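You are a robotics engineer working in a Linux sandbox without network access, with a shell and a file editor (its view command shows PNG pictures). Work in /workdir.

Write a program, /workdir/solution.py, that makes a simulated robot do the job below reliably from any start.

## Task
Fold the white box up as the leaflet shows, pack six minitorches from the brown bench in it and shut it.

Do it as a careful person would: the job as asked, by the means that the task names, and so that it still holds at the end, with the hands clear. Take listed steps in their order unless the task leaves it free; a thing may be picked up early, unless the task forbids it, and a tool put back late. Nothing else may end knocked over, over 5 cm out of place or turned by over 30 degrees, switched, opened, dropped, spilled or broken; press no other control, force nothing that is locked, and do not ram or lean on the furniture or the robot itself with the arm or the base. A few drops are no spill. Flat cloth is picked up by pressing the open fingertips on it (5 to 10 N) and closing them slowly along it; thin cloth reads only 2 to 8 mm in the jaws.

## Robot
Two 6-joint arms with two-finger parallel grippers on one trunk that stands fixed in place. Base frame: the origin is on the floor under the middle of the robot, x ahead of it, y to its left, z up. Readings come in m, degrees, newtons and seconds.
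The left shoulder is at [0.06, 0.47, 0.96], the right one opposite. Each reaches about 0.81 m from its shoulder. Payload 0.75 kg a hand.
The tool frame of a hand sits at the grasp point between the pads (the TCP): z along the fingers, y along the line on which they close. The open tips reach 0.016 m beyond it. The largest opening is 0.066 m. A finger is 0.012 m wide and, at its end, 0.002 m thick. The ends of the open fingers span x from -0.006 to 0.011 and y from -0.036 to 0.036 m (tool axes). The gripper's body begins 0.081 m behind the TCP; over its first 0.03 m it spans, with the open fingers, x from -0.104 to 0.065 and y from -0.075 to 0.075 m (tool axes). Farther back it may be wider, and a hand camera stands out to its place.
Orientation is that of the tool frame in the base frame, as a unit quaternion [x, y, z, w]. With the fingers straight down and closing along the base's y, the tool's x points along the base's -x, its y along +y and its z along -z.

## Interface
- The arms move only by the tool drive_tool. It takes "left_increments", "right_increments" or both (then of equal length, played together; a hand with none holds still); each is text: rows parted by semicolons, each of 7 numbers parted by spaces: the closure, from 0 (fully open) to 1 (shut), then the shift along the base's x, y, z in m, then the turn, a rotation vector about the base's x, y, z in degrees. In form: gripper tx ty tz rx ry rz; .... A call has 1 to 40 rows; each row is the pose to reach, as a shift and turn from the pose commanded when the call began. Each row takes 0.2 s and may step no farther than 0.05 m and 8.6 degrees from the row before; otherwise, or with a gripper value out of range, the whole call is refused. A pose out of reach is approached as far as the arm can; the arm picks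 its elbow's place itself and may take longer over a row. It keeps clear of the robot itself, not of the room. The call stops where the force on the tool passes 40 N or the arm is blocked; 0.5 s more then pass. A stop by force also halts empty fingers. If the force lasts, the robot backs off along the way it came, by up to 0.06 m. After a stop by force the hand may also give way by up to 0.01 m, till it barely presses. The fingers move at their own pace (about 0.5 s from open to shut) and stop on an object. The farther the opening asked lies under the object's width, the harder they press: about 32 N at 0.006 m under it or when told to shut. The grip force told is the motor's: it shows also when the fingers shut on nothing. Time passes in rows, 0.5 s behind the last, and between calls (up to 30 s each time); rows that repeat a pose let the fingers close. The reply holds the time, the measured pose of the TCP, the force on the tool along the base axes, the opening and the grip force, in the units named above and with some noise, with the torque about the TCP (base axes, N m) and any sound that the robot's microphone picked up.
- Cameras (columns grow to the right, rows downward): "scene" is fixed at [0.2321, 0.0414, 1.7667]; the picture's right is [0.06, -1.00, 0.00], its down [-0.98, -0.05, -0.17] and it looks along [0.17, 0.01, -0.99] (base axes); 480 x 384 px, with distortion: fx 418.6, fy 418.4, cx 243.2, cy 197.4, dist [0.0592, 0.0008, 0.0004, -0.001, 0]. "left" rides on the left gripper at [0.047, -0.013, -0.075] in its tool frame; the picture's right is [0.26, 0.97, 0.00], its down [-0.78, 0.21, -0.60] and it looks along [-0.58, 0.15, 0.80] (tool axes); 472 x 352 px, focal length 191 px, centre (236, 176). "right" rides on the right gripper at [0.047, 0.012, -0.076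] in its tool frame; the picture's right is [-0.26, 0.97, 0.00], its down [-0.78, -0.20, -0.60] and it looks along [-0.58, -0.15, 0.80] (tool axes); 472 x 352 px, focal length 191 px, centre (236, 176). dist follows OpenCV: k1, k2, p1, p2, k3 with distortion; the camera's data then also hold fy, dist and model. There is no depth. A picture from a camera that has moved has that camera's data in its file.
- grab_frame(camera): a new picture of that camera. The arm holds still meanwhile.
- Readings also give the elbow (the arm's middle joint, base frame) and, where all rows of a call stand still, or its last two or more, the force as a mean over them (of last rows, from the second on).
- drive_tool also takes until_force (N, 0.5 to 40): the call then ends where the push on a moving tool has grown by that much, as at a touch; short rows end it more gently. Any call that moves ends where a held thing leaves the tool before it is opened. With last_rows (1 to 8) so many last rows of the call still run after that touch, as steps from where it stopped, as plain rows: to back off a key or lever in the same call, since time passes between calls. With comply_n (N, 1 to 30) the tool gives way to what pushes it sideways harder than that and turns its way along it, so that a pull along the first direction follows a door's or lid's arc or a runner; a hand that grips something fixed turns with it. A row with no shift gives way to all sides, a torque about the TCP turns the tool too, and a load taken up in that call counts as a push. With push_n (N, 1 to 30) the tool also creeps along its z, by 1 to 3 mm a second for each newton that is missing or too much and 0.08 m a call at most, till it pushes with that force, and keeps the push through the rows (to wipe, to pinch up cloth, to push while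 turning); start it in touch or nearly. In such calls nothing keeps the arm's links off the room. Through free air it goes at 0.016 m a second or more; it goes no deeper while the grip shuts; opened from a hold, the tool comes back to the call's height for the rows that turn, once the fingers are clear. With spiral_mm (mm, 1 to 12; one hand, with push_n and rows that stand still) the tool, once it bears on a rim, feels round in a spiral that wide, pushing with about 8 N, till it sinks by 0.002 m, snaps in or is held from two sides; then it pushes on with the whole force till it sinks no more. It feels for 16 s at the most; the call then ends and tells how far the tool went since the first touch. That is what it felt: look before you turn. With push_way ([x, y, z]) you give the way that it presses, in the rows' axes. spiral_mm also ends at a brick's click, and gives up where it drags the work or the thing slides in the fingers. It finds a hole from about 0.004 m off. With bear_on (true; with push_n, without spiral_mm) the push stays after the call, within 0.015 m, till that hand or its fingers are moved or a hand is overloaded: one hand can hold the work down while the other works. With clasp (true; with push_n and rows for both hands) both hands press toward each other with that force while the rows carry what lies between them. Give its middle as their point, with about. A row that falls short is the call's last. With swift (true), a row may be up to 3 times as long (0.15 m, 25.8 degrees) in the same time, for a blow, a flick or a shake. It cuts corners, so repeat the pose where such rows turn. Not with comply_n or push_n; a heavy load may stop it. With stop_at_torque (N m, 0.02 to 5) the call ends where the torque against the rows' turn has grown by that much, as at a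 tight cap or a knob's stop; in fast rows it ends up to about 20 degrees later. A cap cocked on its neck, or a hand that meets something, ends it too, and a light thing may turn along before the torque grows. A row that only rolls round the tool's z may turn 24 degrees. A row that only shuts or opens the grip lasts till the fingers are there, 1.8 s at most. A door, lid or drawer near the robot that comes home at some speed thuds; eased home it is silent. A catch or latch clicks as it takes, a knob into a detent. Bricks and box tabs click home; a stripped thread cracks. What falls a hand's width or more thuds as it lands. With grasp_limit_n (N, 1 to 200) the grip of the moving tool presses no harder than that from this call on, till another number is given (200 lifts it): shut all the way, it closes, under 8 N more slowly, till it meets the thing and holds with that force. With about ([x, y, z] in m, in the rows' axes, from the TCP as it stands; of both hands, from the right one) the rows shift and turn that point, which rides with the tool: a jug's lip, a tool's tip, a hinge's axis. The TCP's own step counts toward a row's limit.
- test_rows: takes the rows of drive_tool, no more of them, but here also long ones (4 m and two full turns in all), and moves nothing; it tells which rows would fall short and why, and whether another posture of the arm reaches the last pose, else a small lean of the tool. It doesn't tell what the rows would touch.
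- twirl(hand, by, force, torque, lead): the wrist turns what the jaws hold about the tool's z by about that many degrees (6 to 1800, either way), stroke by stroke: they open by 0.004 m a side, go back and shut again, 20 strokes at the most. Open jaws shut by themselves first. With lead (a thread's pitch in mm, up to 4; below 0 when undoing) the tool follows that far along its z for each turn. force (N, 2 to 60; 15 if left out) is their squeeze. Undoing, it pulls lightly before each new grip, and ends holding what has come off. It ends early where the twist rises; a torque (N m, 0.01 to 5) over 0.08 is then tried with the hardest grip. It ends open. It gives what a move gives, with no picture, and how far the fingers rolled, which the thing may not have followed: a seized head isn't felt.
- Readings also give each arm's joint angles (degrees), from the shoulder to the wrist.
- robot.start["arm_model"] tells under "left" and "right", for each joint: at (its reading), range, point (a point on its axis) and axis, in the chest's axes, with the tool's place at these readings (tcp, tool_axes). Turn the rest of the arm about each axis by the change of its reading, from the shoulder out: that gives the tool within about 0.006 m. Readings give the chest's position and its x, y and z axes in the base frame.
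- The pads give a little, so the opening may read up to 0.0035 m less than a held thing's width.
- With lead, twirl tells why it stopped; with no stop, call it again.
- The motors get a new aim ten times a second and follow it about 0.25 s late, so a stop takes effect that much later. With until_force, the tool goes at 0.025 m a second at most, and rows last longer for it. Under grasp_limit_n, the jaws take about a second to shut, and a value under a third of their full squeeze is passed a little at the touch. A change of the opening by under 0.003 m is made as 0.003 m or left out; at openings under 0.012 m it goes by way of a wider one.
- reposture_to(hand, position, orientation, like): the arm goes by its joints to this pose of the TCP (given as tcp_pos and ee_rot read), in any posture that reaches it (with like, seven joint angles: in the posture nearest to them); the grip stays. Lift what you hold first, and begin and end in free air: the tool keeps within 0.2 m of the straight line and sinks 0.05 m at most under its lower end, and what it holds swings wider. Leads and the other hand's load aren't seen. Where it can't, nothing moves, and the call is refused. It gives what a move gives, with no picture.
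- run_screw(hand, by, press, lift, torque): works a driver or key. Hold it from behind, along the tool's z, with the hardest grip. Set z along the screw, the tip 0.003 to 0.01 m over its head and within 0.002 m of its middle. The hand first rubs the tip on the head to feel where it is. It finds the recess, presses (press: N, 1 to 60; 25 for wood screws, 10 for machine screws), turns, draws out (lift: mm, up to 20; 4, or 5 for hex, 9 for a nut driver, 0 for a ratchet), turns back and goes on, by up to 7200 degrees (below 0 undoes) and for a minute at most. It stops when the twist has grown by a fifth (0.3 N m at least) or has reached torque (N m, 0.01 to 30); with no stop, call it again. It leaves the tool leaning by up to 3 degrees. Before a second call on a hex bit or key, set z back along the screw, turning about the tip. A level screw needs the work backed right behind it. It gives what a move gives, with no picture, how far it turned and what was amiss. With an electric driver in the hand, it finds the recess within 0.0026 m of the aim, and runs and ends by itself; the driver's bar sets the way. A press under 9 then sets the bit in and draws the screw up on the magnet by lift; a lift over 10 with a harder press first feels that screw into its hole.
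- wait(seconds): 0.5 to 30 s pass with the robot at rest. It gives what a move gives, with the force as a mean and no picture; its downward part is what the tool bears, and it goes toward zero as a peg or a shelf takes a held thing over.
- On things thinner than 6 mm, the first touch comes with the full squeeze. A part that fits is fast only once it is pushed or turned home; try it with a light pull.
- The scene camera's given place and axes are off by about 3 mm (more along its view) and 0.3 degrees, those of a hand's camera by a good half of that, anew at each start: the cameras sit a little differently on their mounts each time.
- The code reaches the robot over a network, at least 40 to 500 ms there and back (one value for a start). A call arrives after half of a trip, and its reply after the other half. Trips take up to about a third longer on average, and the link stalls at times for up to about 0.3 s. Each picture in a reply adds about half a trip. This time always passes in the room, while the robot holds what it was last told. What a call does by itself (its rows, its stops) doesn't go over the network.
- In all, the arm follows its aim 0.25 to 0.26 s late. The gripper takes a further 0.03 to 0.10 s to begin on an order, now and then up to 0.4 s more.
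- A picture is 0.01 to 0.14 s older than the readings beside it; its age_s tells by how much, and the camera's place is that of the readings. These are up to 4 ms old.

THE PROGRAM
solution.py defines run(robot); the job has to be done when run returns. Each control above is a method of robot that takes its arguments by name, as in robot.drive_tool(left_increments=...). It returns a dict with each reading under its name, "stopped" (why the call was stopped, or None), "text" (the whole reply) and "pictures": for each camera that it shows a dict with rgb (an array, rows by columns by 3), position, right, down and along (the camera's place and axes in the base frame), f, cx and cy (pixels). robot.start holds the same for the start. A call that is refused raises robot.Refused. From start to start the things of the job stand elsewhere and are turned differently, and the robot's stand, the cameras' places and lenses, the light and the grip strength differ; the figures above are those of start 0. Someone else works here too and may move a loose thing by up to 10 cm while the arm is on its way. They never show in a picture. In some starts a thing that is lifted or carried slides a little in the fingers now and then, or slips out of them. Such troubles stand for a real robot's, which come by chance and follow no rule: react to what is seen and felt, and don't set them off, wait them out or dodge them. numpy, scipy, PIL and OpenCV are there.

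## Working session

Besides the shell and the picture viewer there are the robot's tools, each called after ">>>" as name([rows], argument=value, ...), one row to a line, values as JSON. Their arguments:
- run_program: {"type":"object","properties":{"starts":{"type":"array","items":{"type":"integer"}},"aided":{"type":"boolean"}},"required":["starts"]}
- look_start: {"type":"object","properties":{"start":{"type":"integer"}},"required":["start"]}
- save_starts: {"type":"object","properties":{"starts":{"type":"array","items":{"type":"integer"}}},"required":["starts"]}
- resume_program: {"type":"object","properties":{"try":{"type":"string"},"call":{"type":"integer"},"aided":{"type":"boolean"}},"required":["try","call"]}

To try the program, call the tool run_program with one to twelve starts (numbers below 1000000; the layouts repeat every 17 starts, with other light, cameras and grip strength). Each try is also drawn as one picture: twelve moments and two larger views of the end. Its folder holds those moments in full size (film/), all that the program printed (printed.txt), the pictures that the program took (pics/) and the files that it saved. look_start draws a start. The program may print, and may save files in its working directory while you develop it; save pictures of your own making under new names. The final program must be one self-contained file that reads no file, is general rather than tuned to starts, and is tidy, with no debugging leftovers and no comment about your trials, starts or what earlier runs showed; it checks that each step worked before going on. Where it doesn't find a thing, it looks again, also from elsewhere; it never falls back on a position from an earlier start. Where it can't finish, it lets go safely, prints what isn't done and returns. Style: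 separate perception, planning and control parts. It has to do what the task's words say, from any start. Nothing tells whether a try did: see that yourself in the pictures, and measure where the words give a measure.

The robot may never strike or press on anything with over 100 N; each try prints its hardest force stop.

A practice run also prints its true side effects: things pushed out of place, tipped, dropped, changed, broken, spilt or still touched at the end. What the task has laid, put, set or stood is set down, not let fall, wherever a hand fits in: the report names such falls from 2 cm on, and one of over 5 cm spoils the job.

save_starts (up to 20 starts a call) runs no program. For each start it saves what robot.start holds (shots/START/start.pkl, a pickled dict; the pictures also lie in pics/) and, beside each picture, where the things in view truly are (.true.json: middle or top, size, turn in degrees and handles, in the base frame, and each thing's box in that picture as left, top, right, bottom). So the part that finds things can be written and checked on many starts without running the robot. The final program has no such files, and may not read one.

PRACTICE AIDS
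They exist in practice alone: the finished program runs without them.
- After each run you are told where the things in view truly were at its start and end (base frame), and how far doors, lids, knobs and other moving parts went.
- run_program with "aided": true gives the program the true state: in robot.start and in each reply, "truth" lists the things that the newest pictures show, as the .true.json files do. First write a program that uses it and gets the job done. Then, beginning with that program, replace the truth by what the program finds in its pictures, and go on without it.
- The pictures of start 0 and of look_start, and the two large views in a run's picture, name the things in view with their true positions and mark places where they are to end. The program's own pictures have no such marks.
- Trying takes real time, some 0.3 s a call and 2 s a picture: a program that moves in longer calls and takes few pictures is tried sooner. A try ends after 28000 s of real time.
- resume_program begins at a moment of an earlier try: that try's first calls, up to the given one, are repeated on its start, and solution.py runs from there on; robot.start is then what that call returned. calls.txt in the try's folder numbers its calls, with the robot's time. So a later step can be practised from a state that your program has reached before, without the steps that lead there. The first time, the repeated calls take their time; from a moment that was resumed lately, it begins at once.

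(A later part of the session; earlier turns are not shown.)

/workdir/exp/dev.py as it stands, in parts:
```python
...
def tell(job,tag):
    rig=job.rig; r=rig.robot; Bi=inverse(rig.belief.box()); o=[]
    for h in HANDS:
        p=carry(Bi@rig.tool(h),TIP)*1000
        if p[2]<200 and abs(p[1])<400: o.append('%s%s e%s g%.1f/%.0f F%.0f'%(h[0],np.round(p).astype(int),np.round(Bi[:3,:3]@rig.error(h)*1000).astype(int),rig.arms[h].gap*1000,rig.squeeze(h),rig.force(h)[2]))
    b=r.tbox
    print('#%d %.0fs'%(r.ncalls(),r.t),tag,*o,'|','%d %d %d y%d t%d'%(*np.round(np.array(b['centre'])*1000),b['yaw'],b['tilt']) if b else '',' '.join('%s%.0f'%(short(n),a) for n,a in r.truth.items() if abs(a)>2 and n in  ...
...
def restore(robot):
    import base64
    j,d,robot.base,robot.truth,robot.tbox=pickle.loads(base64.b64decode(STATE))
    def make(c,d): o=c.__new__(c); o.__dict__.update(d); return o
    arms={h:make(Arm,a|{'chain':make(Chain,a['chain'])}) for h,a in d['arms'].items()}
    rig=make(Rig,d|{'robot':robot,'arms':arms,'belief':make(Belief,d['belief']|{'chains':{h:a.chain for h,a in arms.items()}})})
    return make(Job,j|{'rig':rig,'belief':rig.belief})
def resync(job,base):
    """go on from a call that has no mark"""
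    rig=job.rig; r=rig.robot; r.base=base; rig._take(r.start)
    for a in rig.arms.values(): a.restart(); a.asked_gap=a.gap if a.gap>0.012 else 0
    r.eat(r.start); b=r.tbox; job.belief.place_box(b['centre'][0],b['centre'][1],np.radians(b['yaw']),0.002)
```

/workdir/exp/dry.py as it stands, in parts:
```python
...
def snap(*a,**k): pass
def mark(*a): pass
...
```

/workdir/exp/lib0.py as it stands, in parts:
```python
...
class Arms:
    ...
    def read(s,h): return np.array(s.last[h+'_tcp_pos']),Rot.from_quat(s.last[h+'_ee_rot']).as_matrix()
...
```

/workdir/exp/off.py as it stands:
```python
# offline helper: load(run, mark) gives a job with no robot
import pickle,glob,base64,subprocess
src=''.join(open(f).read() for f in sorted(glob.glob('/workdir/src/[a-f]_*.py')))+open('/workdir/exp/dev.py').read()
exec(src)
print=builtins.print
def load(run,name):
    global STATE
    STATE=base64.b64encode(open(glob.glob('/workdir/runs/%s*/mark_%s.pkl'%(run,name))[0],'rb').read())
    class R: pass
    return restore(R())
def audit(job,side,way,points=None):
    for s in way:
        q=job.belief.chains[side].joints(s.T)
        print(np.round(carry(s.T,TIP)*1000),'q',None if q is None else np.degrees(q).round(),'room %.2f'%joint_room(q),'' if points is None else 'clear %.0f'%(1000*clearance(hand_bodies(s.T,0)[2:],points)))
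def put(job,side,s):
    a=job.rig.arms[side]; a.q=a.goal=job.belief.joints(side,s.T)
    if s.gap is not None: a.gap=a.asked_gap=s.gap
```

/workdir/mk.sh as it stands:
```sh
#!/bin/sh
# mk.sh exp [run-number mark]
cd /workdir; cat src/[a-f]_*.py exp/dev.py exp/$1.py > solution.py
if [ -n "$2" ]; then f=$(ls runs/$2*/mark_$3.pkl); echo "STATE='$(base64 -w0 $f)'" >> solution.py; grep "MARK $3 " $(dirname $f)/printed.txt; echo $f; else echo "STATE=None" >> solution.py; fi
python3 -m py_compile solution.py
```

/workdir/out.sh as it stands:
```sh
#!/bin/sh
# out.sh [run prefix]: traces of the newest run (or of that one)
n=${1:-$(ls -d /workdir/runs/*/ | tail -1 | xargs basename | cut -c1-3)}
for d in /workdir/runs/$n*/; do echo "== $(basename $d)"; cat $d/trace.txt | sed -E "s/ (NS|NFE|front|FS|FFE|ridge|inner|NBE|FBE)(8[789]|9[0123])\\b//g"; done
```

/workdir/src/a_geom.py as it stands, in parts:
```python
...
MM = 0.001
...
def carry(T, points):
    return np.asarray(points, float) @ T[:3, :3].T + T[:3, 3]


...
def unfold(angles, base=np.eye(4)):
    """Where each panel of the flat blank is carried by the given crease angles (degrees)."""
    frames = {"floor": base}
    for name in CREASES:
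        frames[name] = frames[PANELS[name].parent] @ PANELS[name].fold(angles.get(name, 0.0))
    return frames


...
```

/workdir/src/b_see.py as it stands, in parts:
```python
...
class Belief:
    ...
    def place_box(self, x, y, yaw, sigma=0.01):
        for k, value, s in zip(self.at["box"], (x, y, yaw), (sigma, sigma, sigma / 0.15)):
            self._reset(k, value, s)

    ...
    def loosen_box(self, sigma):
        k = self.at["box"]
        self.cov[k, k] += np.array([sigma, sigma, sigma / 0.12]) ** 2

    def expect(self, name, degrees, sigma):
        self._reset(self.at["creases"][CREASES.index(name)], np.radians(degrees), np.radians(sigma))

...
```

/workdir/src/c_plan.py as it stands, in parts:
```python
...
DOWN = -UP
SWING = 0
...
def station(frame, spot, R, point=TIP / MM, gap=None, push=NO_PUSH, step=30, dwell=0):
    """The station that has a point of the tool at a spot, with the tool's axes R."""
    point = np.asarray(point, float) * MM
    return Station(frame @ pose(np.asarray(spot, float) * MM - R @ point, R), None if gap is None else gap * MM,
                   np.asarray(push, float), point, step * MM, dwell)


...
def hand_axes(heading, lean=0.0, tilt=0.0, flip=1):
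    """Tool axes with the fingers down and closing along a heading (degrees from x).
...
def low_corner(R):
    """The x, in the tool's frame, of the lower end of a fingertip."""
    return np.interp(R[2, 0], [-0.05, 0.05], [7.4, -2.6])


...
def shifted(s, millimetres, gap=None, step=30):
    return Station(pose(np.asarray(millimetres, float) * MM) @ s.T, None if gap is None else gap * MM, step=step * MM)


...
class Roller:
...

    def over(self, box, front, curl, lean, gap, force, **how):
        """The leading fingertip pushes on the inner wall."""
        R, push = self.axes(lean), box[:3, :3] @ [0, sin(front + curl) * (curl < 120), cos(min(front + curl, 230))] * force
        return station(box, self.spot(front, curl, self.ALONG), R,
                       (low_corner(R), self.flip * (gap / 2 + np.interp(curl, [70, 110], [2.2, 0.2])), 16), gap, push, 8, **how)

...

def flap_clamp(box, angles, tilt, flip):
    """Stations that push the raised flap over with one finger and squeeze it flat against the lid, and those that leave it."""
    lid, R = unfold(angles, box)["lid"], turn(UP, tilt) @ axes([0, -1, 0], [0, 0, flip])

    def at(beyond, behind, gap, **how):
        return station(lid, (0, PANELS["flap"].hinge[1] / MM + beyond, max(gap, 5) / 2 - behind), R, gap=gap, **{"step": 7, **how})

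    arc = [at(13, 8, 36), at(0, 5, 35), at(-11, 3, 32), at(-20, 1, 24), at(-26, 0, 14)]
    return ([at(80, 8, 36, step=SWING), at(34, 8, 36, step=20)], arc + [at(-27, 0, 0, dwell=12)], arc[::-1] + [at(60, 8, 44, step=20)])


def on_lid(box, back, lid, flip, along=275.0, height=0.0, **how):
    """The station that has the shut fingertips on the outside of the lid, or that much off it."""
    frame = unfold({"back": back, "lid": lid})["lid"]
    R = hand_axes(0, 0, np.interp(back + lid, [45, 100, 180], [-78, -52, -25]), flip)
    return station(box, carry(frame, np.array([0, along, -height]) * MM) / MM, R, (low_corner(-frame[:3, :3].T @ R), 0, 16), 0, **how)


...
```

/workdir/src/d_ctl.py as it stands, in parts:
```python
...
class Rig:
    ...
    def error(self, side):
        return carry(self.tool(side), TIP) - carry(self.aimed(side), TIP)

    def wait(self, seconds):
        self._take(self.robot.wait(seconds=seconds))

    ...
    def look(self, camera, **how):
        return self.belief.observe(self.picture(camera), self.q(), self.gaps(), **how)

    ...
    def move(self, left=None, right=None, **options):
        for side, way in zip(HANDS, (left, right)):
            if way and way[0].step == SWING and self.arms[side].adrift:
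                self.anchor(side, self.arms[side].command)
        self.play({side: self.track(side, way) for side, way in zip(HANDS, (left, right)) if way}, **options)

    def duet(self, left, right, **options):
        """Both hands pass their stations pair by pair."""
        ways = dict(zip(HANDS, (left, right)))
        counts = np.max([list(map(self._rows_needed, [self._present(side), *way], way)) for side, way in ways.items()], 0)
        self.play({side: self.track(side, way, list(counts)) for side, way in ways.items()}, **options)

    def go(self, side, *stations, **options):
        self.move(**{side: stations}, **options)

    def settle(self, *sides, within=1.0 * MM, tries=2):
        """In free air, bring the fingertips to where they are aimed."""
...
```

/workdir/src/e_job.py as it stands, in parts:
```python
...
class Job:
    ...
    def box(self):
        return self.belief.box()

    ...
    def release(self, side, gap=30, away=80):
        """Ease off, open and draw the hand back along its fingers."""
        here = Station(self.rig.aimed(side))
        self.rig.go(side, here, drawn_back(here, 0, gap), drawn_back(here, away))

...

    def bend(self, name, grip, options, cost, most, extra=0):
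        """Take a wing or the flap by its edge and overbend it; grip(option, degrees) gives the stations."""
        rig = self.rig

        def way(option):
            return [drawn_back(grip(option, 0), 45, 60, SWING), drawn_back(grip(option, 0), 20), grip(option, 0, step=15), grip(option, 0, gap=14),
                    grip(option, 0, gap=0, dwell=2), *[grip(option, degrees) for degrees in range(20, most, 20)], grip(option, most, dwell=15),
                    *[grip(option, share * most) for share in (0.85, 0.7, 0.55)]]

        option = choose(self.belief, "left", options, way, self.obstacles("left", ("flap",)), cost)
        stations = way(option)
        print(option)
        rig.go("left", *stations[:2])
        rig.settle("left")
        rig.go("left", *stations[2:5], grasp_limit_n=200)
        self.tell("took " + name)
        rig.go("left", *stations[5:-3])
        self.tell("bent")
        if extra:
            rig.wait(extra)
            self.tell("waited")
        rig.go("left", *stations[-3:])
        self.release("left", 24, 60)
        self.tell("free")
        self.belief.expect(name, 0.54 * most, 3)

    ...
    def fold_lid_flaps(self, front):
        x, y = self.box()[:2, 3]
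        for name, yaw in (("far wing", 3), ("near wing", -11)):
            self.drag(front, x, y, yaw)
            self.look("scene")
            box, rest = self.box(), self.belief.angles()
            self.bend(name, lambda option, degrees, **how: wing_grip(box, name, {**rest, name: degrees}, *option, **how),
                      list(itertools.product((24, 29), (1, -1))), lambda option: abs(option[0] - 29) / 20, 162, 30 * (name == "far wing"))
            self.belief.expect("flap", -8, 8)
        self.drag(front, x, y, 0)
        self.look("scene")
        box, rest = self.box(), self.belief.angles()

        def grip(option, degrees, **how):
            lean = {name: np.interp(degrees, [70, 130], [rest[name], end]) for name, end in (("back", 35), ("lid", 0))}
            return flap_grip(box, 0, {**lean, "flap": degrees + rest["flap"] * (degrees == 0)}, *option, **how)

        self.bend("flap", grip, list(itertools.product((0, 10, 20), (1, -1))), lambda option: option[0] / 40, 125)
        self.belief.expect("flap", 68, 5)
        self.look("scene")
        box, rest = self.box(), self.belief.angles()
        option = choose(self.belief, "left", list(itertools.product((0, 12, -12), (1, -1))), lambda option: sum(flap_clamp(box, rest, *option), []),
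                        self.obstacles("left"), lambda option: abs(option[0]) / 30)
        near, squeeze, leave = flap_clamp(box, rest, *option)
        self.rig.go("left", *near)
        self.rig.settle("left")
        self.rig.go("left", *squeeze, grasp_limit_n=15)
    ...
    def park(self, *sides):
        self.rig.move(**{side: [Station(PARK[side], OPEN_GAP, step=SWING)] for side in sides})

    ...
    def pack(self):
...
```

```bash
cd /workdir; sed -i 's#cat $d/trace.txt; done#cat $d/trace.txt | sed -E "s/ (NS|NFE|front|FS|FFE|ridge|inner|NBE|FBE)(8[789]|9[0123])\\\\b//g"; done#' out.sh; ./out.sh
```

```text
== 050_start0
(-40, -10, 1)
  see scene 0.91 [336.4 128. ] -0.4 back40(1) lid6(1)
(24, 1)
#128 373s took far wing l[130 216 129] e[0 0 0] g1.7/32 F0 r[-36 -87  15] e[-4  2  1] g8.4/32 F13 | 338 124 742 y0 t0 lid8
#130 384s bent l[ 66 211 136] e[0 2 0] g2.5/32 F2 r[-35 -87  15] e[-4  2  1] g8.4/32 F13 | 338 123 743 y0 t1 flap-18 lid4 FW157
#131 415s waited l[ 65 212 134] e[-1  3 -2] g2.5/32 F-0 r[-35 -88  15] e[-3  1  1] g8.4/32 F15 | 338 123 742 y0 t1 flap-18 lid4 FW157
#133 420s free r[-35 -88  15] e[-3  1  1] g8.4/32 F14 | 338 123 741 y0 t0 flap-8 FW90
  see scene 0.94 [341.3 124.3] -13.3 back39(1) lid7(1) flap-14(6) FW93(1)
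(24, -1)
#137 431s took near wing l[-130  217  128] e[0 0 0] g1.7/32 F0 r[-36 -87  15] e[ 2 -2  1] g8.4/32 F14 | 342 120 741 y-13 t0 flap-8 lid7
#139 442s bent l[-69 212 135] e[-2  3 -1] g2.2/32 F2 r[-36 -87  15] e[ 3 -1  1] g8.4/32 F14 | 342 120 741 y-13 t0 NW157 flap-18 lid7
#141 448s free r[-36 -87  15] e[ 3 -1  1] g8.4/32 F14 | 343 120 741 y-13 t0 NW89 flap-8
  see scene 0.88 [339.4 127. ] -3.3 back39(1) lid7(1) flap-11(6) NW88(3) FW93(1)
(0, -1)
#146 458s took flap l[  0 248 156] e[ 0  0 -1] g2.0/32 F3 r[-36 -87  15] e[-1  2  1] g8.4/32 F11 | 341 123 742 y-3 t0 NW89 flap-10 lid7 FW90
#147 467s bent l[ -1 242 129] e[-1 -3 -1] g2.0/32 F3 r[-36 -87  15] e[-1  1  1] g8.4/32 F11 | 340 123 743 y-2 t1 NW89 flap123 lid7 FW90
#149 471s free r[-36 -87  15] e[-1  1  1] g8.4/32 F11 | 340 123 742 y-2 t0 flap69 lid7 FW90
  see scene 0.33 [339.4 127. ] -3.3 back39(1) lid7(1) flap68(5) NW88(3) FW93(1)
#154 486s clamped l[  5 225 133] e[5 7 2] g0.0/14 F8 r[-36 -90  15] e[-1 -1  1] g8.4/32 F13 | 340 120 741 y-3 t0 NW89 flap92 lid52 FW90
#155 490s off r[-36 -90  15] e[-1 -1  1] g8.4/32 F13 | 340 120 741 y-3 t0 flap69 lid22
  see scene 0.43 [339.4 127. ] -3.3 back39(1) lid7(1) flap97(4) NW88(3) FW93(1)
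MARK flaps 156
```

```bash
cd /workdir; python3 - <<'E'
s=open('src/c_plan.py').read()
a=s.index('def flap_clamp('); b=s.index('def on_lid(')
s=s[:a]+s[b:]
open('src/c_plan.py','w').write(s)
s=open('src/e_job.py').read()
a=s.index('        self.belief.expect("flap", 68, 5)'); b=s.index('    def over(')
s=s[:a]+'\n'+s[b:]
s=s.replace(', 162, 30 * (name == "far wing"))',', 163)').replace(", most, extra=0):",", most):").replace('''        if extra:
            rig.wait(extra)
            self.tell("waited")
''','').replace("0.54 * most, 3","0.55 * most, 3")
open('src/e_job.py','w').write(s)
E
cat > exp/e24.py <<'E'
def main(robot):
    job=restore(robot); rig=job.rig; B=job.belief
    resync(job,149)
    for n,a in (("flap",69),("near wing",89),("far wing",90),("back",39),("lid",7)): B.expect(n,a,2)
    job.release('right'); B.loosen_box(2*MM); job.park('left','right')
    job.pack(); mark(job,'packed')
E
./mk.sh e24 050 flaps; python3 exp/ovl.py 050 scene 3
```

```text
MARK flaps 156
runs/050_start0/mark_flaps.pkl
```

>>> resume_program(try="050_start0", call=149, aided=true)

```text
start 0: the program ran to its end; ended at 783 s after 124 calls; force stops 0; side effects: none; picture: runs/051_start0/film.png
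truly, at the start (base frame, m): white box middle [0.453, 0.084, 0.741], turned 4.0 degrees; minitorch middle [0.413, -0.22, 0.749], turned 10.0 degrees; white box inside top [0.453, 0.086, 0.743], turned 4.0 degrees; minitorch middle [0.619, -0.194, 0.749], turned 16.0 degrees; minitorch middle [0.356, -0.164, 0.749], turned -7.0 degrees; minitorch middle [0.314, -0.24, 0.749], turned 4.0 degrees; minitorch middle [0.605, -0.136, 0.749], turned -3.0 degrees; minitorch middle [0.457, -0.165, 0.749], turned -4.0 degrees; white box left side middle [0.328, 0.075, 0.741], turned to 0.0 degrees (shut 90.0, open 0.0); white box left back ear middle [0.32, 0.184, 0.741], turned to 0.0 degrees (shut 90.0, open 0.0); white box left front ear middle [0.336, -0.038, 0.741], turned to -0.0 degrees (shut 90.0, open 0.0); white box back wall middle [0.445, 0.194, 0.741], turned to -0.0 degrees (shut 90.0, open 0.0); white box front wall middle [0.462, -0.026, 0.741], turned to -0.0 degrees (shut 90.0, open 0.0); white box left lid wing middle [0.321, 0.294, 0.741], turned to 0.0 degrees (shut 90.0, open 0.0); white box wall top middle [0.464, -0.054, 0.741], turned to -0.0 degrees (shut 90.0, open 0.0); white box inner wall middle [0.466, -0.081, 0.741], turned to -0.0 degrees (shut 90.0, open 0.0)
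truly, at the end (base frame, m): white box middle [0.331, 0.118, 0.741], turned -1.0 degrees; minitorch middle [0.386, 0.17, 0.752], turned 0.0 degrees; white box inside top [0.331, 0.119, 0.743], turned -1.0 degrees; minitorch middle [0.297, 0.162, 0.752], turned -1.0 degrees; minitorch middle [0.381, 0.126, 0.752], turned 0.0 degrees; minitorch middle [0.298, 0.124, 0.752], turned -3.0 degrees; minitorch middle [0.38, 0.083, 0.752], turned 0.0 degrees; minitorch middle [0.3, 0.08, 0.752], turned -3.0 degrees; white box lid flap middle [0.334, 0.358, 0.896], turned to 68.9 degrees (shut 90.0, open 0.0); white box left lid wing middle [0.236, 0.296, 0.839], turned to 88.6 degrees (shut 90.0, open 0.0); white box lid middle [0.333, 0.305, 0.823], turned to 7.1 degrees (shut 90.0, open 0.0); white box right lid wing middle [0.431, 0.293, 0.839], turned to 89.6 degrees (shut 90.0, open 0.0); black plug middle [0.492, 0.68, 0.746], turned -90.0 degrees; white box back wall middle [0.333, 0.224, 0.755], turned to 34.7 degrees (shut 90.0, open 0.0); white box left back ear middle [0.257, 0.201, 0.766], turned to 90.7 degrees (shut 90.0, open 0.0)
truly, parts that move: white box left side turns from 90 (shut) to 0 (open) degrees: 0 at the start, 0 to 89.1 on the way, 89.1 at the end; white box left back ear turns from 90 (shut) to 0 (open) degrees: 0 at the start, 0 to 90.9 on the way, 90.7 at the end; white box left front ear turns from 90 (shut) to 0 (open) degrees: -0 at the start, -0 to -0 on the way, -0 at the end; white box back wall turns from 90 (shut) to 0 (open) degrees: -0 at the start, -0 to 37.5 on the way, 34.7 at the end; white box front wall turns from 90 (shut) to 0 (open) degrees: -0 at the start, -0 to 90.3 on the way, 89.4 at the end; white box left lid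 wing turns from 90 (shut) to 0 (open) degrees: 0 at the start, -0.6 to 157.2 on the way, 88.6 at the end; white box wall top turns from 90 (shut) to 0 (open) degrees: -0 at the start, -0 to 89.1 on the way, 86.6 at the end; white box inner wall turns from 90 (shut) to 0 (open) degrees: -0 at the start, -0 to 92.6 on the way, 92.6 at the end
MARK packed 273
```

```bash
cd /workdir; ./out.sh | grep -E "torches|see |!|MARK|TROU" | tail -8
```

```text
torches [(280, -309, 17), (266, -252, -3), (46, 53, 1), (41, 4, -1), (-44, 45, -1), (-24, -357, 5)]
  see scene 0.55 [341.  119.9] -0.5 back37(1) lid7(2) flap69(2) NW89(2) FW97(2)
torches [(281, -309, 17), (266, -252, -3), (46, 54, 0), (41, 4, -1), (-44, 45, -1), (-41, 7, -3)]
  see scene 0.56 [341.1 119.9] -0.6 back37(1) lid7(2) flap69(2) NW90(1) FW97(2)
torches [(280, -309, 17), (46, 53, 0), (41, 10, 0), (40, -34, -1), (-44, 45, -1), (-41, 7, -3)]
  see scene 0.56 [341.1 119.9] -0.6 back37(1) lid7(2) flap69(2) NW90(1) FW97(2)
torches [(46, 53, 1), (41, 9, 1), (35, -35, 2), (-40, -38, -4), (-44, 45, -1), (-41, 7, -3)]
MARK packed 273
```

View /workdir/v/a.png

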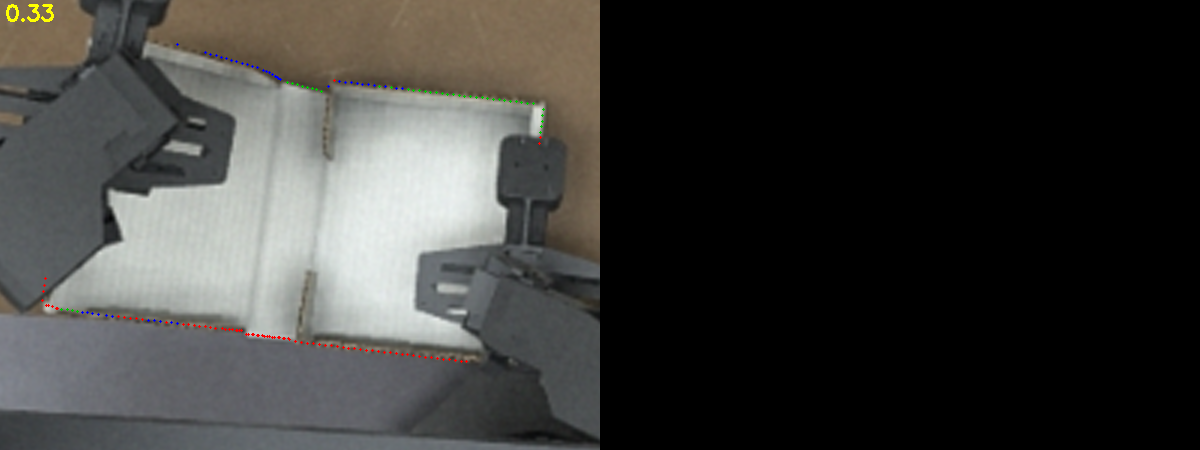

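```bash
cd /workdir; ./out.sh | cut -c1-150 | head -14; python3 exp/ovl.py 051 scene 0 6
```

```text
== 051_start0
  see scene 0.22 [340. 123.] -2.0 back39(2) lid7(2) flap69(2) NW89(2) FW90(2)
torches [(290, -306, 18), (275, -249, -1), (128, -283, -2), (86, -338, 12), (27, -284, -4), (-12, -362, 6)]
seen off [-2.  -0.4] [ 355. -163.] (0, 1) 0 0
#160 496s gripped r[  23 -285    4] e[-1  0 -1] g27.4/32 F4 | 327 94 741 y-3 t0 NW89 flap69 lid8
#161 498s carried r[  -7 -144   32] e[-2 -1  0] g27.4/32 F2 | 327 94 741 y-3 t0 back37
#164 503s laid r[  -5 -145    4] e[ 0 -1  0] g37.5/0 F3 | 328 114 741 y-3 t0 flap69
seen off [  9.8 -17.2] [340. -37.] (0, -1) 0 0
#171 525s gripped l[   5 -159    3] e[-1  1 -2] g0.0/22 F3 | 328 114 741 y-3 t0 back36
  see scene 0.44 [340. 123.] -2.0 back39(2) lid7(2) flap69(2) NW89(2) FW90(2)
torches [(290, -306, 18), (275, -249, -1), (128, -283, -2), (85, -338, 13), (31, -235, -10), (-13, -362, 6)]
seen off [ 2.1 -1.8] [ 365. -115.] (15, 1) 14 0
#179 546s gripped l[  39 -237   12] e[1 0 2] g29.1/31 F3 | 328 114 741 y-3 t0 back36
#180 550s carried l[46 44 69] e[0 0 1] g29.1/31 F-5 | 328 114 741 y-3 t0 back36 lid7 FW90
```

View /workdir/v/a.png

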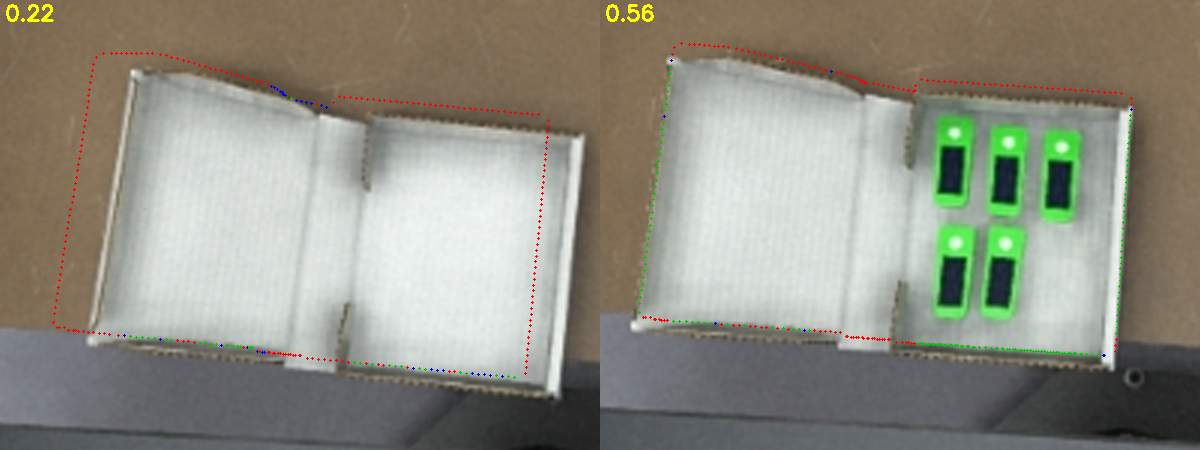

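```bash
cd /workdir; cat > exp/e26.py <<'E'
def at_flap(box,back,lid,flap,flip,depth=10,off=0,across=0,**how):
    frame=unfold({"back":back,"lid":lid,"flap":flap})["flap"]
    R=hand_axes(0,0,35,flip)
    return station(box,carry(frame,np.array([across,298+depth,-off])*MM)/MM,R,(low_corner(-frame[:3,:3].T@R),0,16),0,**how)
def main(robot):
    job=restore(robot); rig=job.rig; B=job.belief
    B.place_box(0.331,0.118,np.radians(-1),0.001); box=job.box()
    path=[(62, 18), (76, 29), (82, 40), (82, 50), (82, 60), (82, 72),(82,81)]
    s0=on_lid(box,35,7,-1,height=30)
    rig.go("left", shifted(s0, [0, 30, 40], 0, SWING), s0)
    for a in path:
        rig.go("left",on_lid(box,*a,-1,along=255,step=10)); job.tell(str(a))
    mark(job,'low')
    rig.go("right",shifted(at_flap(box,82,81,70,1,off=30),[0,-20,40],0,SWING),at_flap(box,82,81,70,1,off=15))
    job.tell('near'); job.look('right')
    for a in ((82,81,70),(68,95,75),(68,104,75)):
        rig.duet([on_lid(box,*a[:2],-1,along=255,step=5)],[at_flap(box,*a,1,step=5)]); job.tell(str(a))
    rig.go("right",at_flap(box,68,104,75,1,off=45),station(box,(0,-92,25),hand_axes(0,0,35,1),gap=0,step=10)); job.tell('backstop')
    for a,f in (((76,104),2),((83,97),4),((90,90),6),((95,85),6)):
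        rig.go("left",on_lid(box,*a,-1,along=255,step=4,push=f*DOWN,dwell=2)); job.tell(str(a))
    mark(job,'shut')
    rig.go("left",on_lid(box,90,90,-1,along=255),on_lid(box,90,90,-1,along=255,height=60,step=4)); job.tell('off')
    rig.go("right",station(box,(0,-130,60),hand_axes(0,0,35,1),gap=0,step=10)); snap(rig,'right'); job.tell('off')
E
./mk.sh e26 051 packed; python3 exp/dry.py | grep -E "BIG|CLEAR|Error|Trouble|time"
```

```text
MARK packed 273
runs/051_start0/mark_packed.pkl
   CLEARANCE 11
time 40 s
```

>>> resume_program(try="051_start0", call=273, aided=true)

```text
start 0: the program ran to its end; ended at 825 s after 21 calls; force stops 0; side effects: sample box lid is still touched; picture: runs/052_start0/film.png
truly, at the start (base frame, m): white box middle [0.453, 0.084, 0.741], turned 4.0 degrees; minitorch middle [0.413, -0.22, 0.749], turned 10.0 degrees; white box inside top [0.453, 0.086, 0.743], turned 4.0 degrees; minitorch middle [0.619, -0.194, 0.749], turned 16.0 degrees; minitorch middle [0.356, -0.164, 0.749], turned -7.0 degrees; minitorch middle [0.314, -0.24, 0.749], turned 4.0 degrees; minitorch middle [0.605, -0.136, 0.749], turned -3.0 degrees; minitorch middle [0.457, -0.165, 0.749], turned -4.0 degrees; white box left side middle [0.328, 0.075, 0.741], turned to 0.0 degrees (shut 90.0, open 0.0); white box left back ear middle [0.32, 0.184, 0.741], turned to 0.0 degrees (shut 90.0, open 0.0); white box left front ear middle [0.336, -0.038, 0.741], turned to -0.0 degrees (shut 90.0, open 0.0); white box back wall middle [0.445, 0.194, 0.741], turned to -0.0 degrees (shut 90.0, open 0.0); white box front wall middle [0.462, -0.026, 0.741], turned to -0.0 degrees (shut 90.0, open 0.0); white box left lid wing middle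 [0.321, 0.294, 0.741], turned to 0.0 degrees (shut 90.0, open 0.0); white box wall top middle [0.464, -0.054, 0.741], turned to -0.0 degrees (shut 90.0, open 0.0); white box inner wall middle [0.466, -0.081, 0.741], turned to -0.0 degrees (shut 90.0, open 0.0)
truly, at the end (base frame, m): white box middle [0.334, 0.137, 0.741], turned 0.0 degrees; minitorch middle [0.301, 0.14, 0.752], turned -2.0 degrees; minitorch middle [0.382, 0.098, 0.752], turned 0.0 degrees; minitorch middle [0.302, 0.095, 0.752], turned -2.0 degrees; white box lid flap middle [0.333, 0.061, 0.843], turned to 53.7 degrees (shut 90.0, open 0.0); white box wall top middle [0.333, 0.053, 0.79], turned to 86.2 degrees (shut 90.0, open 0.0); white box lid middle [0.334, 0.153, 0.821], turned to 72.1 degrees (shut 90.0, open 0.0); white box front wall middle [0.333, 0.05, 0.766], turned to 89.4 degrees (shut 90.0, open 0.0); white box inner wall middle [0.333, 0.057, 0.766], turned to 92.9 degrees (shut 90.0, open 0.0); white box right lid wing middle [0.431, 0.142, 0.806], turned to 89.6 degrees (shut 90.0, open 0.0); white box left lid wing middle [0.236, 0.143, 0.806], turned to 88.5 degrees (shut 90.0, open 0.0); white box right side middle [0.435, 0.136, 0.766], turned to 89.4 degrees (shut 90.0, open 0.0); white box left side middle [0.232, 0.137, 0.766], turned to 89.0 degrees (shut 90.0, open 0.0); white box back wall middle [0.334, 0.225, 0.766], turned to 84.7 degrees (shut 90.0, open 0.0); white box right back ear middle [0.409, 0.22, 0.766], turned to 89.5 degrees (shut 90.0, open 0.0); leaflet middle [0.743, 0.152, 0.873], turned -90.0 degrees
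truly, parts that move: white box left side turns from 90 (shut) to 0 (open) degrees: 0 at the start, 0 to 89.1 on the way, 89 at the end; white box left back ear turns from 90 (shut) to 0 (open) degrees: 0 at the start, 0 to 90.7 on the way, 90.7 at the end; white box left front ear turns from 90 (shut) to 0 (open) degrees: -0 at the start, -0 to -0 on the way, -0 at the end; white box back wall turns from 90 (shut) to 0 (open) degrees: -0 at the start, -0 to 90.5 on the way, 84.7 at the end; white box front wall turns from 90 (shut) to 0 (open) degrees: -0 at the start, -0 to 90.2 on the way, 89.4 at the end; white box left lid wing turns from 90 (shut) to 0 (open) degrees: 0 at the start, 0 to 88.6 on the way, 88.5 at the end; white box wall top turns from 90 (shut) to 0 (open) degrees: -0 at the start, -0 to 88.8 on the way, 86.2 at the end; white box inner wall turns from 90 (shut) to 0 (open) degrees: -0 at the start, -0 to 92.9 on the way, 92.9 at the end
MARK low 281
MARK shut 291
```

```bash
cd /workdir; ./out.sh
```

```text
== 052_start0
#275 791s (62, 18) l[  1 134 160] e[1 0 2] g0.0/24 F-6 | 331 118 741 y-1 t0 back68 NW89 flap69 lid11 FW90
#276 793s (76, 29) l[  0  73 162] e[0 1 1] g0.0/26 F-7 | 331 118 741 y-1 t0 back87 NW89 flap69 lid14 FW90
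#277 795s (82, 40) l[  2  36 150] e[2 2 1] g0.0/26 F3 | 331 111 741 y0 t0 back90 NW89 flap69 lid26 FW90
#278 796s (82, 50) l[  2  20 138] e[2 3 2] g0.0/25 F2 | 331 111 741 y0 t0 back90 NW89 flap69 lid36 FW90
#279 797s (82, 60) l[  2   2 126] e[2 3 2] g0.0/25 F2 | 331 109 741 y0 t0 back90 NW89 flap69 lid46 FW90
#280 799s (82, 72) l[  2 -16 107] e[2 2 1] g0.0/25 F2 | 331 106 741 y0 t0 back90 NW88 flap69 lid58 FW90
#281 800s (82, 81) l[  2 -24  91] e[2 1 3] g0.0/25 F2 | 331 106 741 y0 t0 back90 NW88 flap69 lid68 FW90
MARK low 281
#282 805s near l[  1 -26  91] e[1 0 3] g0.0/25 F2 r[  0 -89  96] e[ 0 -3  1] g0.0/25 F4 | 331 107 741 y0 t0 back87 NW88 flap69 lid73 FW90
  see right 0.21 [331. 118.] -1.0 back37(1) lid7(2) flap69(2) NW90(1) FW97(2)
#284 806s (82, 81, 70) l[  1 -26  91] e[1 0 3] g0.0/25 F2 r[  3 -78  88] e[ 3 -4  1] g0.0/25 F4 | 332 119 741 y0 t0 NW88 flap70 lid77 FW90
#285 808s (68, 95, 75) l[ -1 -15  87] e[-1 -1  2] g0.0/25 F-3 r[  2 -66  84] e[ 2 -4  1] g0.0/25 F2 | 333 132 741 y0 t0 NW88 flap71 lid78 FW90
#286 810s (68, 104, 75) l[  2 -17  68] e[2 2 1] g0.0/25 F3 r[  2 -67  60] e[ 2 -1  3] g0.0/25 F6 | 333 137 741 y0 t0 NW88 flap54 lid86 FW90
#287 812s backstop l[  1 -18  67] e[1 1 1] g0.0/25 F2 r[ -1 -93  26] e[-1 -1  1] g0.0/25 F5 | 333 137 741 y0 t0 NW88 flap54 lid86 FW90
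#288 814s (76, 104) l[  4 -24  60] e[4 3 8] g0.0/25 F16 r[  0 -93  25] e[ 0 -1  0] g0.0/25 F6 | 334 137 741 y0 t0 NW88 ridge86 flap35 lid86 FW90
#289 816s (83, 97) l[  5 -27  60] e[5 5 7] g0.0/25 F18 r[  0 -93  25] e[ 0 -1  0] g0.0/25 F5 | 334 137 741 y0 t0 NW88 ridge86 flap34 lid86 FW90
#290 817s (90, 90) l[  7 -31  60] e[7 7 7] g0.0/25 F19 r[  0 -93  25] e[ 0 -1  0] g0.0/25 F5 | 334 137 741 y0 t0 NW88 ridge86 flap34 lid86 FW90
#291 818s (95, 85) l[  9 -35  60] e[9 8 7] g0.0/25 F20 r[  0 -93  25] e[ 0 -1  0] g0.0/26 F4 | 334 136 741 y0 t0 NW88 ridge86 flap34 lid86 FW90
MARK shut 291
#292 822s off l[  4 -35 113] e[4 3 0] g0.0/25 F-7 r[  0 -92  25] e[0 0 0] g0.0/25 F3 | 334 137 741 y0 t0 NW88 ridge86 flap54 lid72 FW90
#294 824s off l[  4 -36 114] e[4 3 1] g0.0/25 F-5 r[   0 -128   62] e[0 2 2] g0.0/24 F-6 | 334 137 741 y0 t0 NW88 ridge86 flap54 lid72 FW90
```

```bash
cd /workdir; cat > exp/e26.py <<'E'
def horn(box,flip,reach=8.0,lift=0.0,lean=38,across=0,**how):
    """inner pad on the rim's inner edge"""
    R=hand_axes(90,lean,0,flip); gap=how.setdefault('gap',21)
    return station(box,(across,-78.5,51+lift),R,(2.4,flip*gap/2,16-reach),**how)
def main(robot):
    job=restore(robot); rig=job.rig; B=job.belief
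    B.place_box(0.331,0.118,np.radians(-1),0.001); box=job.box()
    s0=on_lid(box,35,7,-1,height=30); f=1
    rig.move([shifted(s0, [0, 30, 40], 0, SWING), s0],[horn(box,f,-60,30,gap=40,step=SWING),horn(box,f,-15,8,gap=40)])
    rig.settle('right')
    rig.go('right',horn(box,f,8,6,gap=40,step=8),horn(box,f,8,0,gap=20,push=4*DOWN,step=4,dwell=2)); job.tell('horn')
    for a in [(68, 11), (88, 15), (90, 30), (90, 50), (90, 62), (90, 70),(90,77),(90,83)]:
        rig.go("left",on_lid(box,*a,-1,along=255,step=10 if a[1]<60 else 4)); job.tell(str(a))
    snap(rig,'right'); mark(job,'low')
    rig.go("right",horn(box,f,8,0,gap=24),horn(box,f,-25,0,gap=24,step=6)); job.tell('out')
    for a,p in (((90,88),0),((90,90),4),((90,90),10)):
        rig.go("left",on_lid(box,*a,-1,along=255,step=4,push=p*DOWN,dwell=2)); job.tell(str(a))
    mark(job,'shut')
    rig.go("left",on_lid(box,90,90,-1,along=255),on_lid(box,90,90,-1,along=255,height=70,step=4)); job.tell('off')
    rig.go("right",horn(box,f,-70,0,gap=66)); snap(rig,'right'); job.tell('off')
E
./mk.sh e26 051 packed; python3 exp/dry.py | grep -E "BIG|CLEAR|Error|Trouble|time|right"
```

```text
MARK packed 273
runs/051_start0/mark_packed.pkl
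   right 21 rows to [329.  15. 799.] q [53. 35. 97. 56. 26.  7.]
   CLEARANCE 11
   right 8 rows to [330.  37. 779.] q [54. 40. 92. 55. 25.  9.]
   CLEARANCE 11
   right 7 rows to [329.  15. 803.] q [53. 35. 97. 55. 27.  8.]
   right 4 rows to [328. -30. 826.] q [ 49.  27. 106.  57.  28.   2.]
time 34 s
```

>>> resume_program(try="051_start0", call=273, aided=true)

```text
start 0: the program ran to its end; ended at 807 s after 12 calls; force stops 1, the hardest at 40 N; side effects: sample box front is still touched; sample box roll is still touched; sample box inner is still touched; sample box lid is still touched; sample box flap is still touched; picture: runs/053_start0/film.png
truly, at the start (base frame, m): white box middle [0.453, 0.084, 0.741], turned 4.0 degrees; minitorch middle [0.413, -0.22, 0.749], turned 10.0 degrees; white box inside top [0.453, 0.086, 0.743], turned 4.0 degrees; minitorch middle [0.619, -0.194, 0.749], turned 16.0 degrees; minitorch middle [0.356, -0.164, 0.749], turned -7.0 degrees; minitorch middle [0.314, -0.24, 0.749], turned 4.0 degrees; minitorch middle [0.605, -0.136, 0.749], turned -3.0 degrees; minitorch middle [0.457, -0.165, 0.749], turned -4.0 degrees; white box left side middle [0.328, 0.075, 0.741], turned to 0.0 degrees (shut 90.0, open 0.0); white box left back ear middle [0.32, 0.184, 0.741], turned to 0.0 degrees (shut 90.0, open 0.0); white box left front ear middle [0.336, -0.038, 0.741], turned to -0.0 degrees (shut 90.0, open 0.0); white box back wall middle [0.445, 0.194, 0.741], turned to -0.0 degrees (shut 90.0, open 0.0); white box front wall middle [0.462, -0.026, 0.741], turned to -0.0 degrees (shut 90.0, open 0.0); white box left lid wing middle [0.321, 0.294, 0.741], turned to 0.0 degrees (shut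 90.0, open 0.0); white box wall top middle [0.464, -0.054, 0.741], turned to -0.0 degrees (shut 90.0, open 0.0); white box inner wall middle [0.466, -0.081, 0.741], turned to -0.0 degrees (shut 90.0, open 0.0)
truly, at the end (base frame, m): white box middle [0.343, 0.109, 0.741], turned -4.0 degrees; minitorch middle [0.4, 0.159, 0.752], turned -2.0 degrees; white box inside top [0.343, 0.11, 0.743], turned -4.0 degrees; minitorch middle [0.311, 0.156, 0.752], turned -4.0 degrees; minitorch middle [0.393, 0.116, 0.752], turned -3.0 degrees; minitorch middle [0.311, 0.118, 0.752], turned -6.0 degrees; minitorch middle [0.389, 0.072, 0.752], turned -3.0 degrees; minitorch middle [0.31, 0.074, 0.752], turned -6.0 degrees; white box wall top middle [0.338, 0.025, 0.79], turned to 87.0 degrees (shut 90.0, open 0.0); white box front wall middle [0.338, 0.022, 0.766], turned to 89.4 degrees (shut 90.0, open 0.0); white box inner wall middle [0.338, 0.029, 0.766], turned to 92.1 degrees (shut 90.0, open 0.0); white box lid middle [0.344, 0.126, 0.827], turned to 66.4 degrees (shut 90.0, open 0.0); white box lid flap middle [0.339, 0.037, 0.854], turned to 59.6 degrees (shut 90.0, open 0.0); white box right lid wing middle [0.44, 0.108, 0.812], turned to 89.6 degrees (shut 90.0, open 0.0); white box left lid wing middle [0.246, 0.121, 0.812], turned to 88.5 degrees (shut 90.0, open 0.0); white box back wall middle [0.349, 0.197, 0.766], turned to 86.3 degrees (shut 90.0, open 0.0)
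truly, parts that move: white box left side turns from 90 (shut) to 0 (open) degrees: 0 at the start, 0 to 89.1 on the way, 89.1 at the end; white box left back ear turns from 90 (shut) to 0 (open) degrees: 0 at the start, 0 to 90.7 on the way, 90.7 at the end; white box left front ear turns from 90 (shut) to 0 (open) degrees: -0 at the start, -0 to -0 on the way, -0 at the end; white box back wall turns from 90 (shut) to 0 (open) degrees: -0 at the start, -0 to 90.5 on the way, 86.3 at the end; white box front wall turns from 90 (shut) to 0 (open) degrees: -0 at the start, -0 to 89.4 on the way, 89.4 at the end; white box left lid wing turns from 90 (shut) to 0 (open) degrees: 0 at the start, 0 to 88.6 on the way, 88.5 at the end; white box wall top turns from 90 (shut) to 0 (open) degrees: -0 at the start, -0 to 87 on the way, 87 at the end; white box inner wall turns from 90 (shut) to 0 (open) degrees: -0 at the start, -0 to 92.6 on the way, 92.1 at the end
TROUBLE a move was cut short (stopped in row 4 (left hand): the force on the tool passed its limit at 40 N (the readings are from after the stop); the commanded pose is now the measured one)
```

```bash
cd /workdir; ./out.sh
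```

```text
== 053_start0
#277 792s horn l[  1 253  94] e[ 1  0 -1] g0.0/25 F5 r[ -1 -83  34] e[-1 -2 -4] g20.2/2 F6 | 331 115 741 y-1 t0 ridge86 flap69 lid7 FW90
#278 795s (68, 11) l[ -1 133 162] e[-1  2  2] g0.0/25 F-7 r[ -1 -83  34] e[-1 -2 -4] g20.2/2 F7 | 331 115 741 y-1 t0 NW89 ridge86 flap69 lid11 FW90
#279 797s (88, 15) l[  0  67 165] e[0 1 2] g0.0/25 F-6 r[ -1 -83  34] e[-1 -2 -4] g20.2/2 F6 | 331 115 741 y-1 t0 NW89 ridge86 flap69 lid15 FW90
#280 798s (90, 30) l[  1  34 151] e[1 3 0] g0.0/26 F1 r[ -1 -83  34] e[-1 -1 -4] g20.2/2 F6 | 331 115 741 y-1 t0 NW89 ridge86 flap69 lid28 FW90
#281 800s (90, 50) l[  2   0 127] e[2 2 1] g0.0/25 F2 r[ -1 -83  34] e[-1 -1 -5] g20.4/3 F5 | 331 115 741 y-1 t0 back90 NW88 ridge86 flap69 lid48 FW90
#282 802s (90, 62) l[  2 -21 111] e[2 3 1] g0.0/25 F1 r[ -1 -83  34] e[-1 -1 -5] g20.4/3 F5 | 331 115 741 y-1 t0 NW88 ridge86 flap69 lid60 FW90
   #283 SAYS ['stopped in row 5 (right hand): the held thing left the tool; the commanded pose is now the measured one']
#284 805s (90, 70) l[  9 -25 109] e[ 9  5 14] g0.0/25 F25 r[  4 -86  33] e[ 4 -4 -5] g19.9/1 F2 | 339 112 741 y-3 t0 NW88 flap67 lid62 FW90
   #285 SAYS ['stopped in row 4 (left hand): the force on the tool passed its limit at 40 N (the readings are from after the ']
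TROUBLE a move was cut short (stopped in row 4 (left hand): the force on the tool passed its limit at 40 N (the readings are from after the stop); the commanded pose is now the measured one)
```

```bash
cd /workdir; python3 - <<'E'
import cv2
im=cv2.imread('runs/053_start0/film.png'); cv2.imwrite('v/a.png',im[600:])
E
```

```text
(no output)
```

View /workdir/v/a.png

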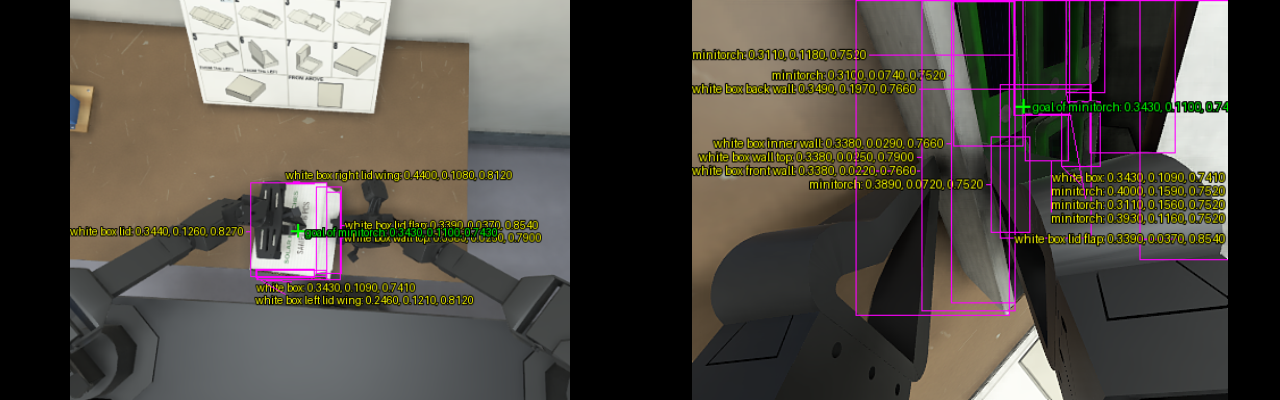

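```bash
cd /workdir; python3 - <<'E'
s=open('exp/e26.py').read()
a=s.index("    for a in [(68, 11)")
s=s[:a]+'''    rig.go("left",*[on_lid(box,*a,-1,along=255,step=12) for a in [(68, 11), (88, 15), (90, 30)]]); job.tell('up'); mark(job,'up')
    for a in [(88,45,220),(80,62,190),(72,78,172),(64,92,168),(62,103,168),(62,112,168)]:
        rig.go("left",on_lid(box,*a[:2],-1,along=a[2],step=6)); job.tell(str(a))
        if np.linalg.norm(rig.error('left'))>0.012: return
    snap(rig,'right'); mark(job,'low')
    rig.go("right",horn(box,f,8,0,gap=24),horn(box,f,-25,0,gap=24,step=6)); job.tell('out')
    for a,p in (((70,108,190),2),((80,100,220),3),((90,90,260),4),((90,90,275),10)):
        rig.go("left",on_lid(box,*a[:2],-1,along=a[2],step=6,push=p*DOWN,dwell=2)); job.tell(str(a))
    mark(job,'shut')
    rig.go("left",on_lid(box,90,90,-1,along=275),on_lid(box,90,90,-1,along=275,height=80,step=5)); job.tell('off')
    rig.go("right",horn(box,f,-70,0,gap=66)); snap(rig,'right'); job.tell('off')
'''
open('exp/e26.py','w').write(s)
E
./mk.sh e26 051 packed; python3 exp/dry.py | grep -E "BIG|CLEAR|Error|Trouble|time"
```

```text
MARK packed 273
runs/051_start0/mark_packed.pkl
   CLEARANCE 11
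   CLEARANCE 11
time 36 s
```

>>> resume_program(try="051_start0", call=273, aided=true)

```text
start 0: the program ran to its end; ended at 815 s after 16 calls; force stops 1, the hardest at 40 N; side effects: sample box lid is still touched; sample box flap is still touched; picture: runs/054_start0/film.png
truly, at the start (base frame, m): white box middle [0.453, 0.084, 0.741], turned 4.0 degrees; minitorch middle [0.413, -0.22, 0.749], turned 10.0 degrees; white box inside top [0.453, 0.086, 0.743], turned 4.0 degrees; minitorch middle [0.619, -0.194, 0.749], turned 16.0 degrees; minitorch middle [0.356, -0.164, 0.749], turned -7.0 degrees; minitorch middle [0.314, -0.24, 0.749], turned 4.0 degrees; minitorch middle [0.605, -0.136, 0.749], turned -3.0 degrees; minitorch middle [0.457, -0.165, 0.749], turned -4.0 degrees; white box left side middle [0.328, 0.075, 0.741], turned to 0.0 degrees (shut 90.0, open 0.0); white box left back ear middle [0.32, 0.184, 0.741], turned to 0.0 degrees (shut 90.0, open 0.0); white box left front ear middle [0.336, -0.038, 0.741], turned to -0.0 degrees (shut 90.0, open 0.0); white box back wall middle [0.445, 0.194, 0.741], turned to -0.0 degrees (shut 90.0, open 0.0); white box front wall middle [0.462, -0.026, 0.741], turned to -0.0 degrees (shut 90.0, open 0.0); white box left lid wing middle [0.321, 0.294, 0.741], turned to 0.0 degrees (shut 90.0, open 0.0); white box wall top middle [0.464, -0.054, 0.741], turned to -0.0 degrees (shut 90.0, open 0.0); white box inner wall middle [0.466, -0.081, 0.741], turned to -0.0 degrees (shut 90.0, open 0.0)
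truly, at the end (base frame, m): white box middle [0.346, 0.018, 0.741], turned -4.0 degrees; minitorch middle [0.403, 0.068, 0.752], turned -3.0 degrees; white box inside top [0.346, 0.02, 0.743], turned -4.0 degrees; minitorch middle [0.314, 0.065, 0.752], turned -4.0 degrees; minitorch middle [0.395, 0.022, 0.752], turned -4.0 degrees; minitorch middle [0.313, 0.026, 0.752], turned -7.0 degrees; minitorch middle [0.391, -0.021, 0.752], turned -4.0 degrees; minitorch middle [0.311, -0.018, 0.752], turned -7.0 degrees; white box back wall middle [0.352, 0.105, 0.766], turned to 89.9 degrees (shut 90.0, open 0.0); white box lid middle [0.348, 0.046, 0.846], turned to 46.7 degrees (shut 90.0, open 0.0); white box wall top middle [0.339, -0.065, 0.79], turned to 86.6 degrees (shut 90.0, open 0.0); white box lid flap middle [0.344, -0.004, 0.884], turned to 160.1 degrees (shut 90.0, open 0.0); white box inner wall middle [0.34, -0.061, 0.766], turned to 92.5 degrees (shut 90.0, open 0.0); white box front wall middle [0.339, -0.068, 0.766], turned to 89.4 degrees (shut 90.0, open 0.0); white box right back ear middle [0.426, 0.094, 0.766], turned to 93.1 degrees (shut 90.0, open 0.0); white box left back ear middle [0.277, 0.106, 0.766], turned to 92.4 degrees (shut 90.0, open 0.0)
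truly, parts that move: white box left side turns from 90 (shut) to 0 (open) degrees: 0 at the start, 0 to 89.1 on the way, 89.1 at the end; white box left back ear turns from 90 (shut) to 0 (open) degrees: 0 at the start, 0 to 93.6 on the way, 92.4 at the end; white box left front ear turns from 90 (shut) to 0 (open) degrees: -0 at the start, -0 to -0 on the way, -0 at the end; white box back wall turns from 90 (shut) to 0 (open) degrees: -0 at the start, -0 to 90.7 on the way, 89.9 at the end; white box front wall turns from 90 (shut) to 0 (open) degrees: -0 at the start, -0 to 89.4 on the way, 89.4 at the end; white box left lid wing turns from 90 (shut) to 0 (open) degrees: 0 at the start, 0 to 88.6 on the way, 88.6 at the end; white box wall top turns from 90 (shut) to 0 (open) degrees: -0 at the start, -0 to 86.6 on the way, 86.6 at the end; white box inner wall turns from 90 (shut) to 0 (open) degrees: -0 at the start, -0 to 92.6 on the way, 92.5 at the end
MARK up 278
MARK low 285
TROUBLE a move was cut short (stopped in row 11 (left hand): the force on the tool passed its limit at 40 N (the readings are from after the stop); the commanded pose is now the measured one)
```

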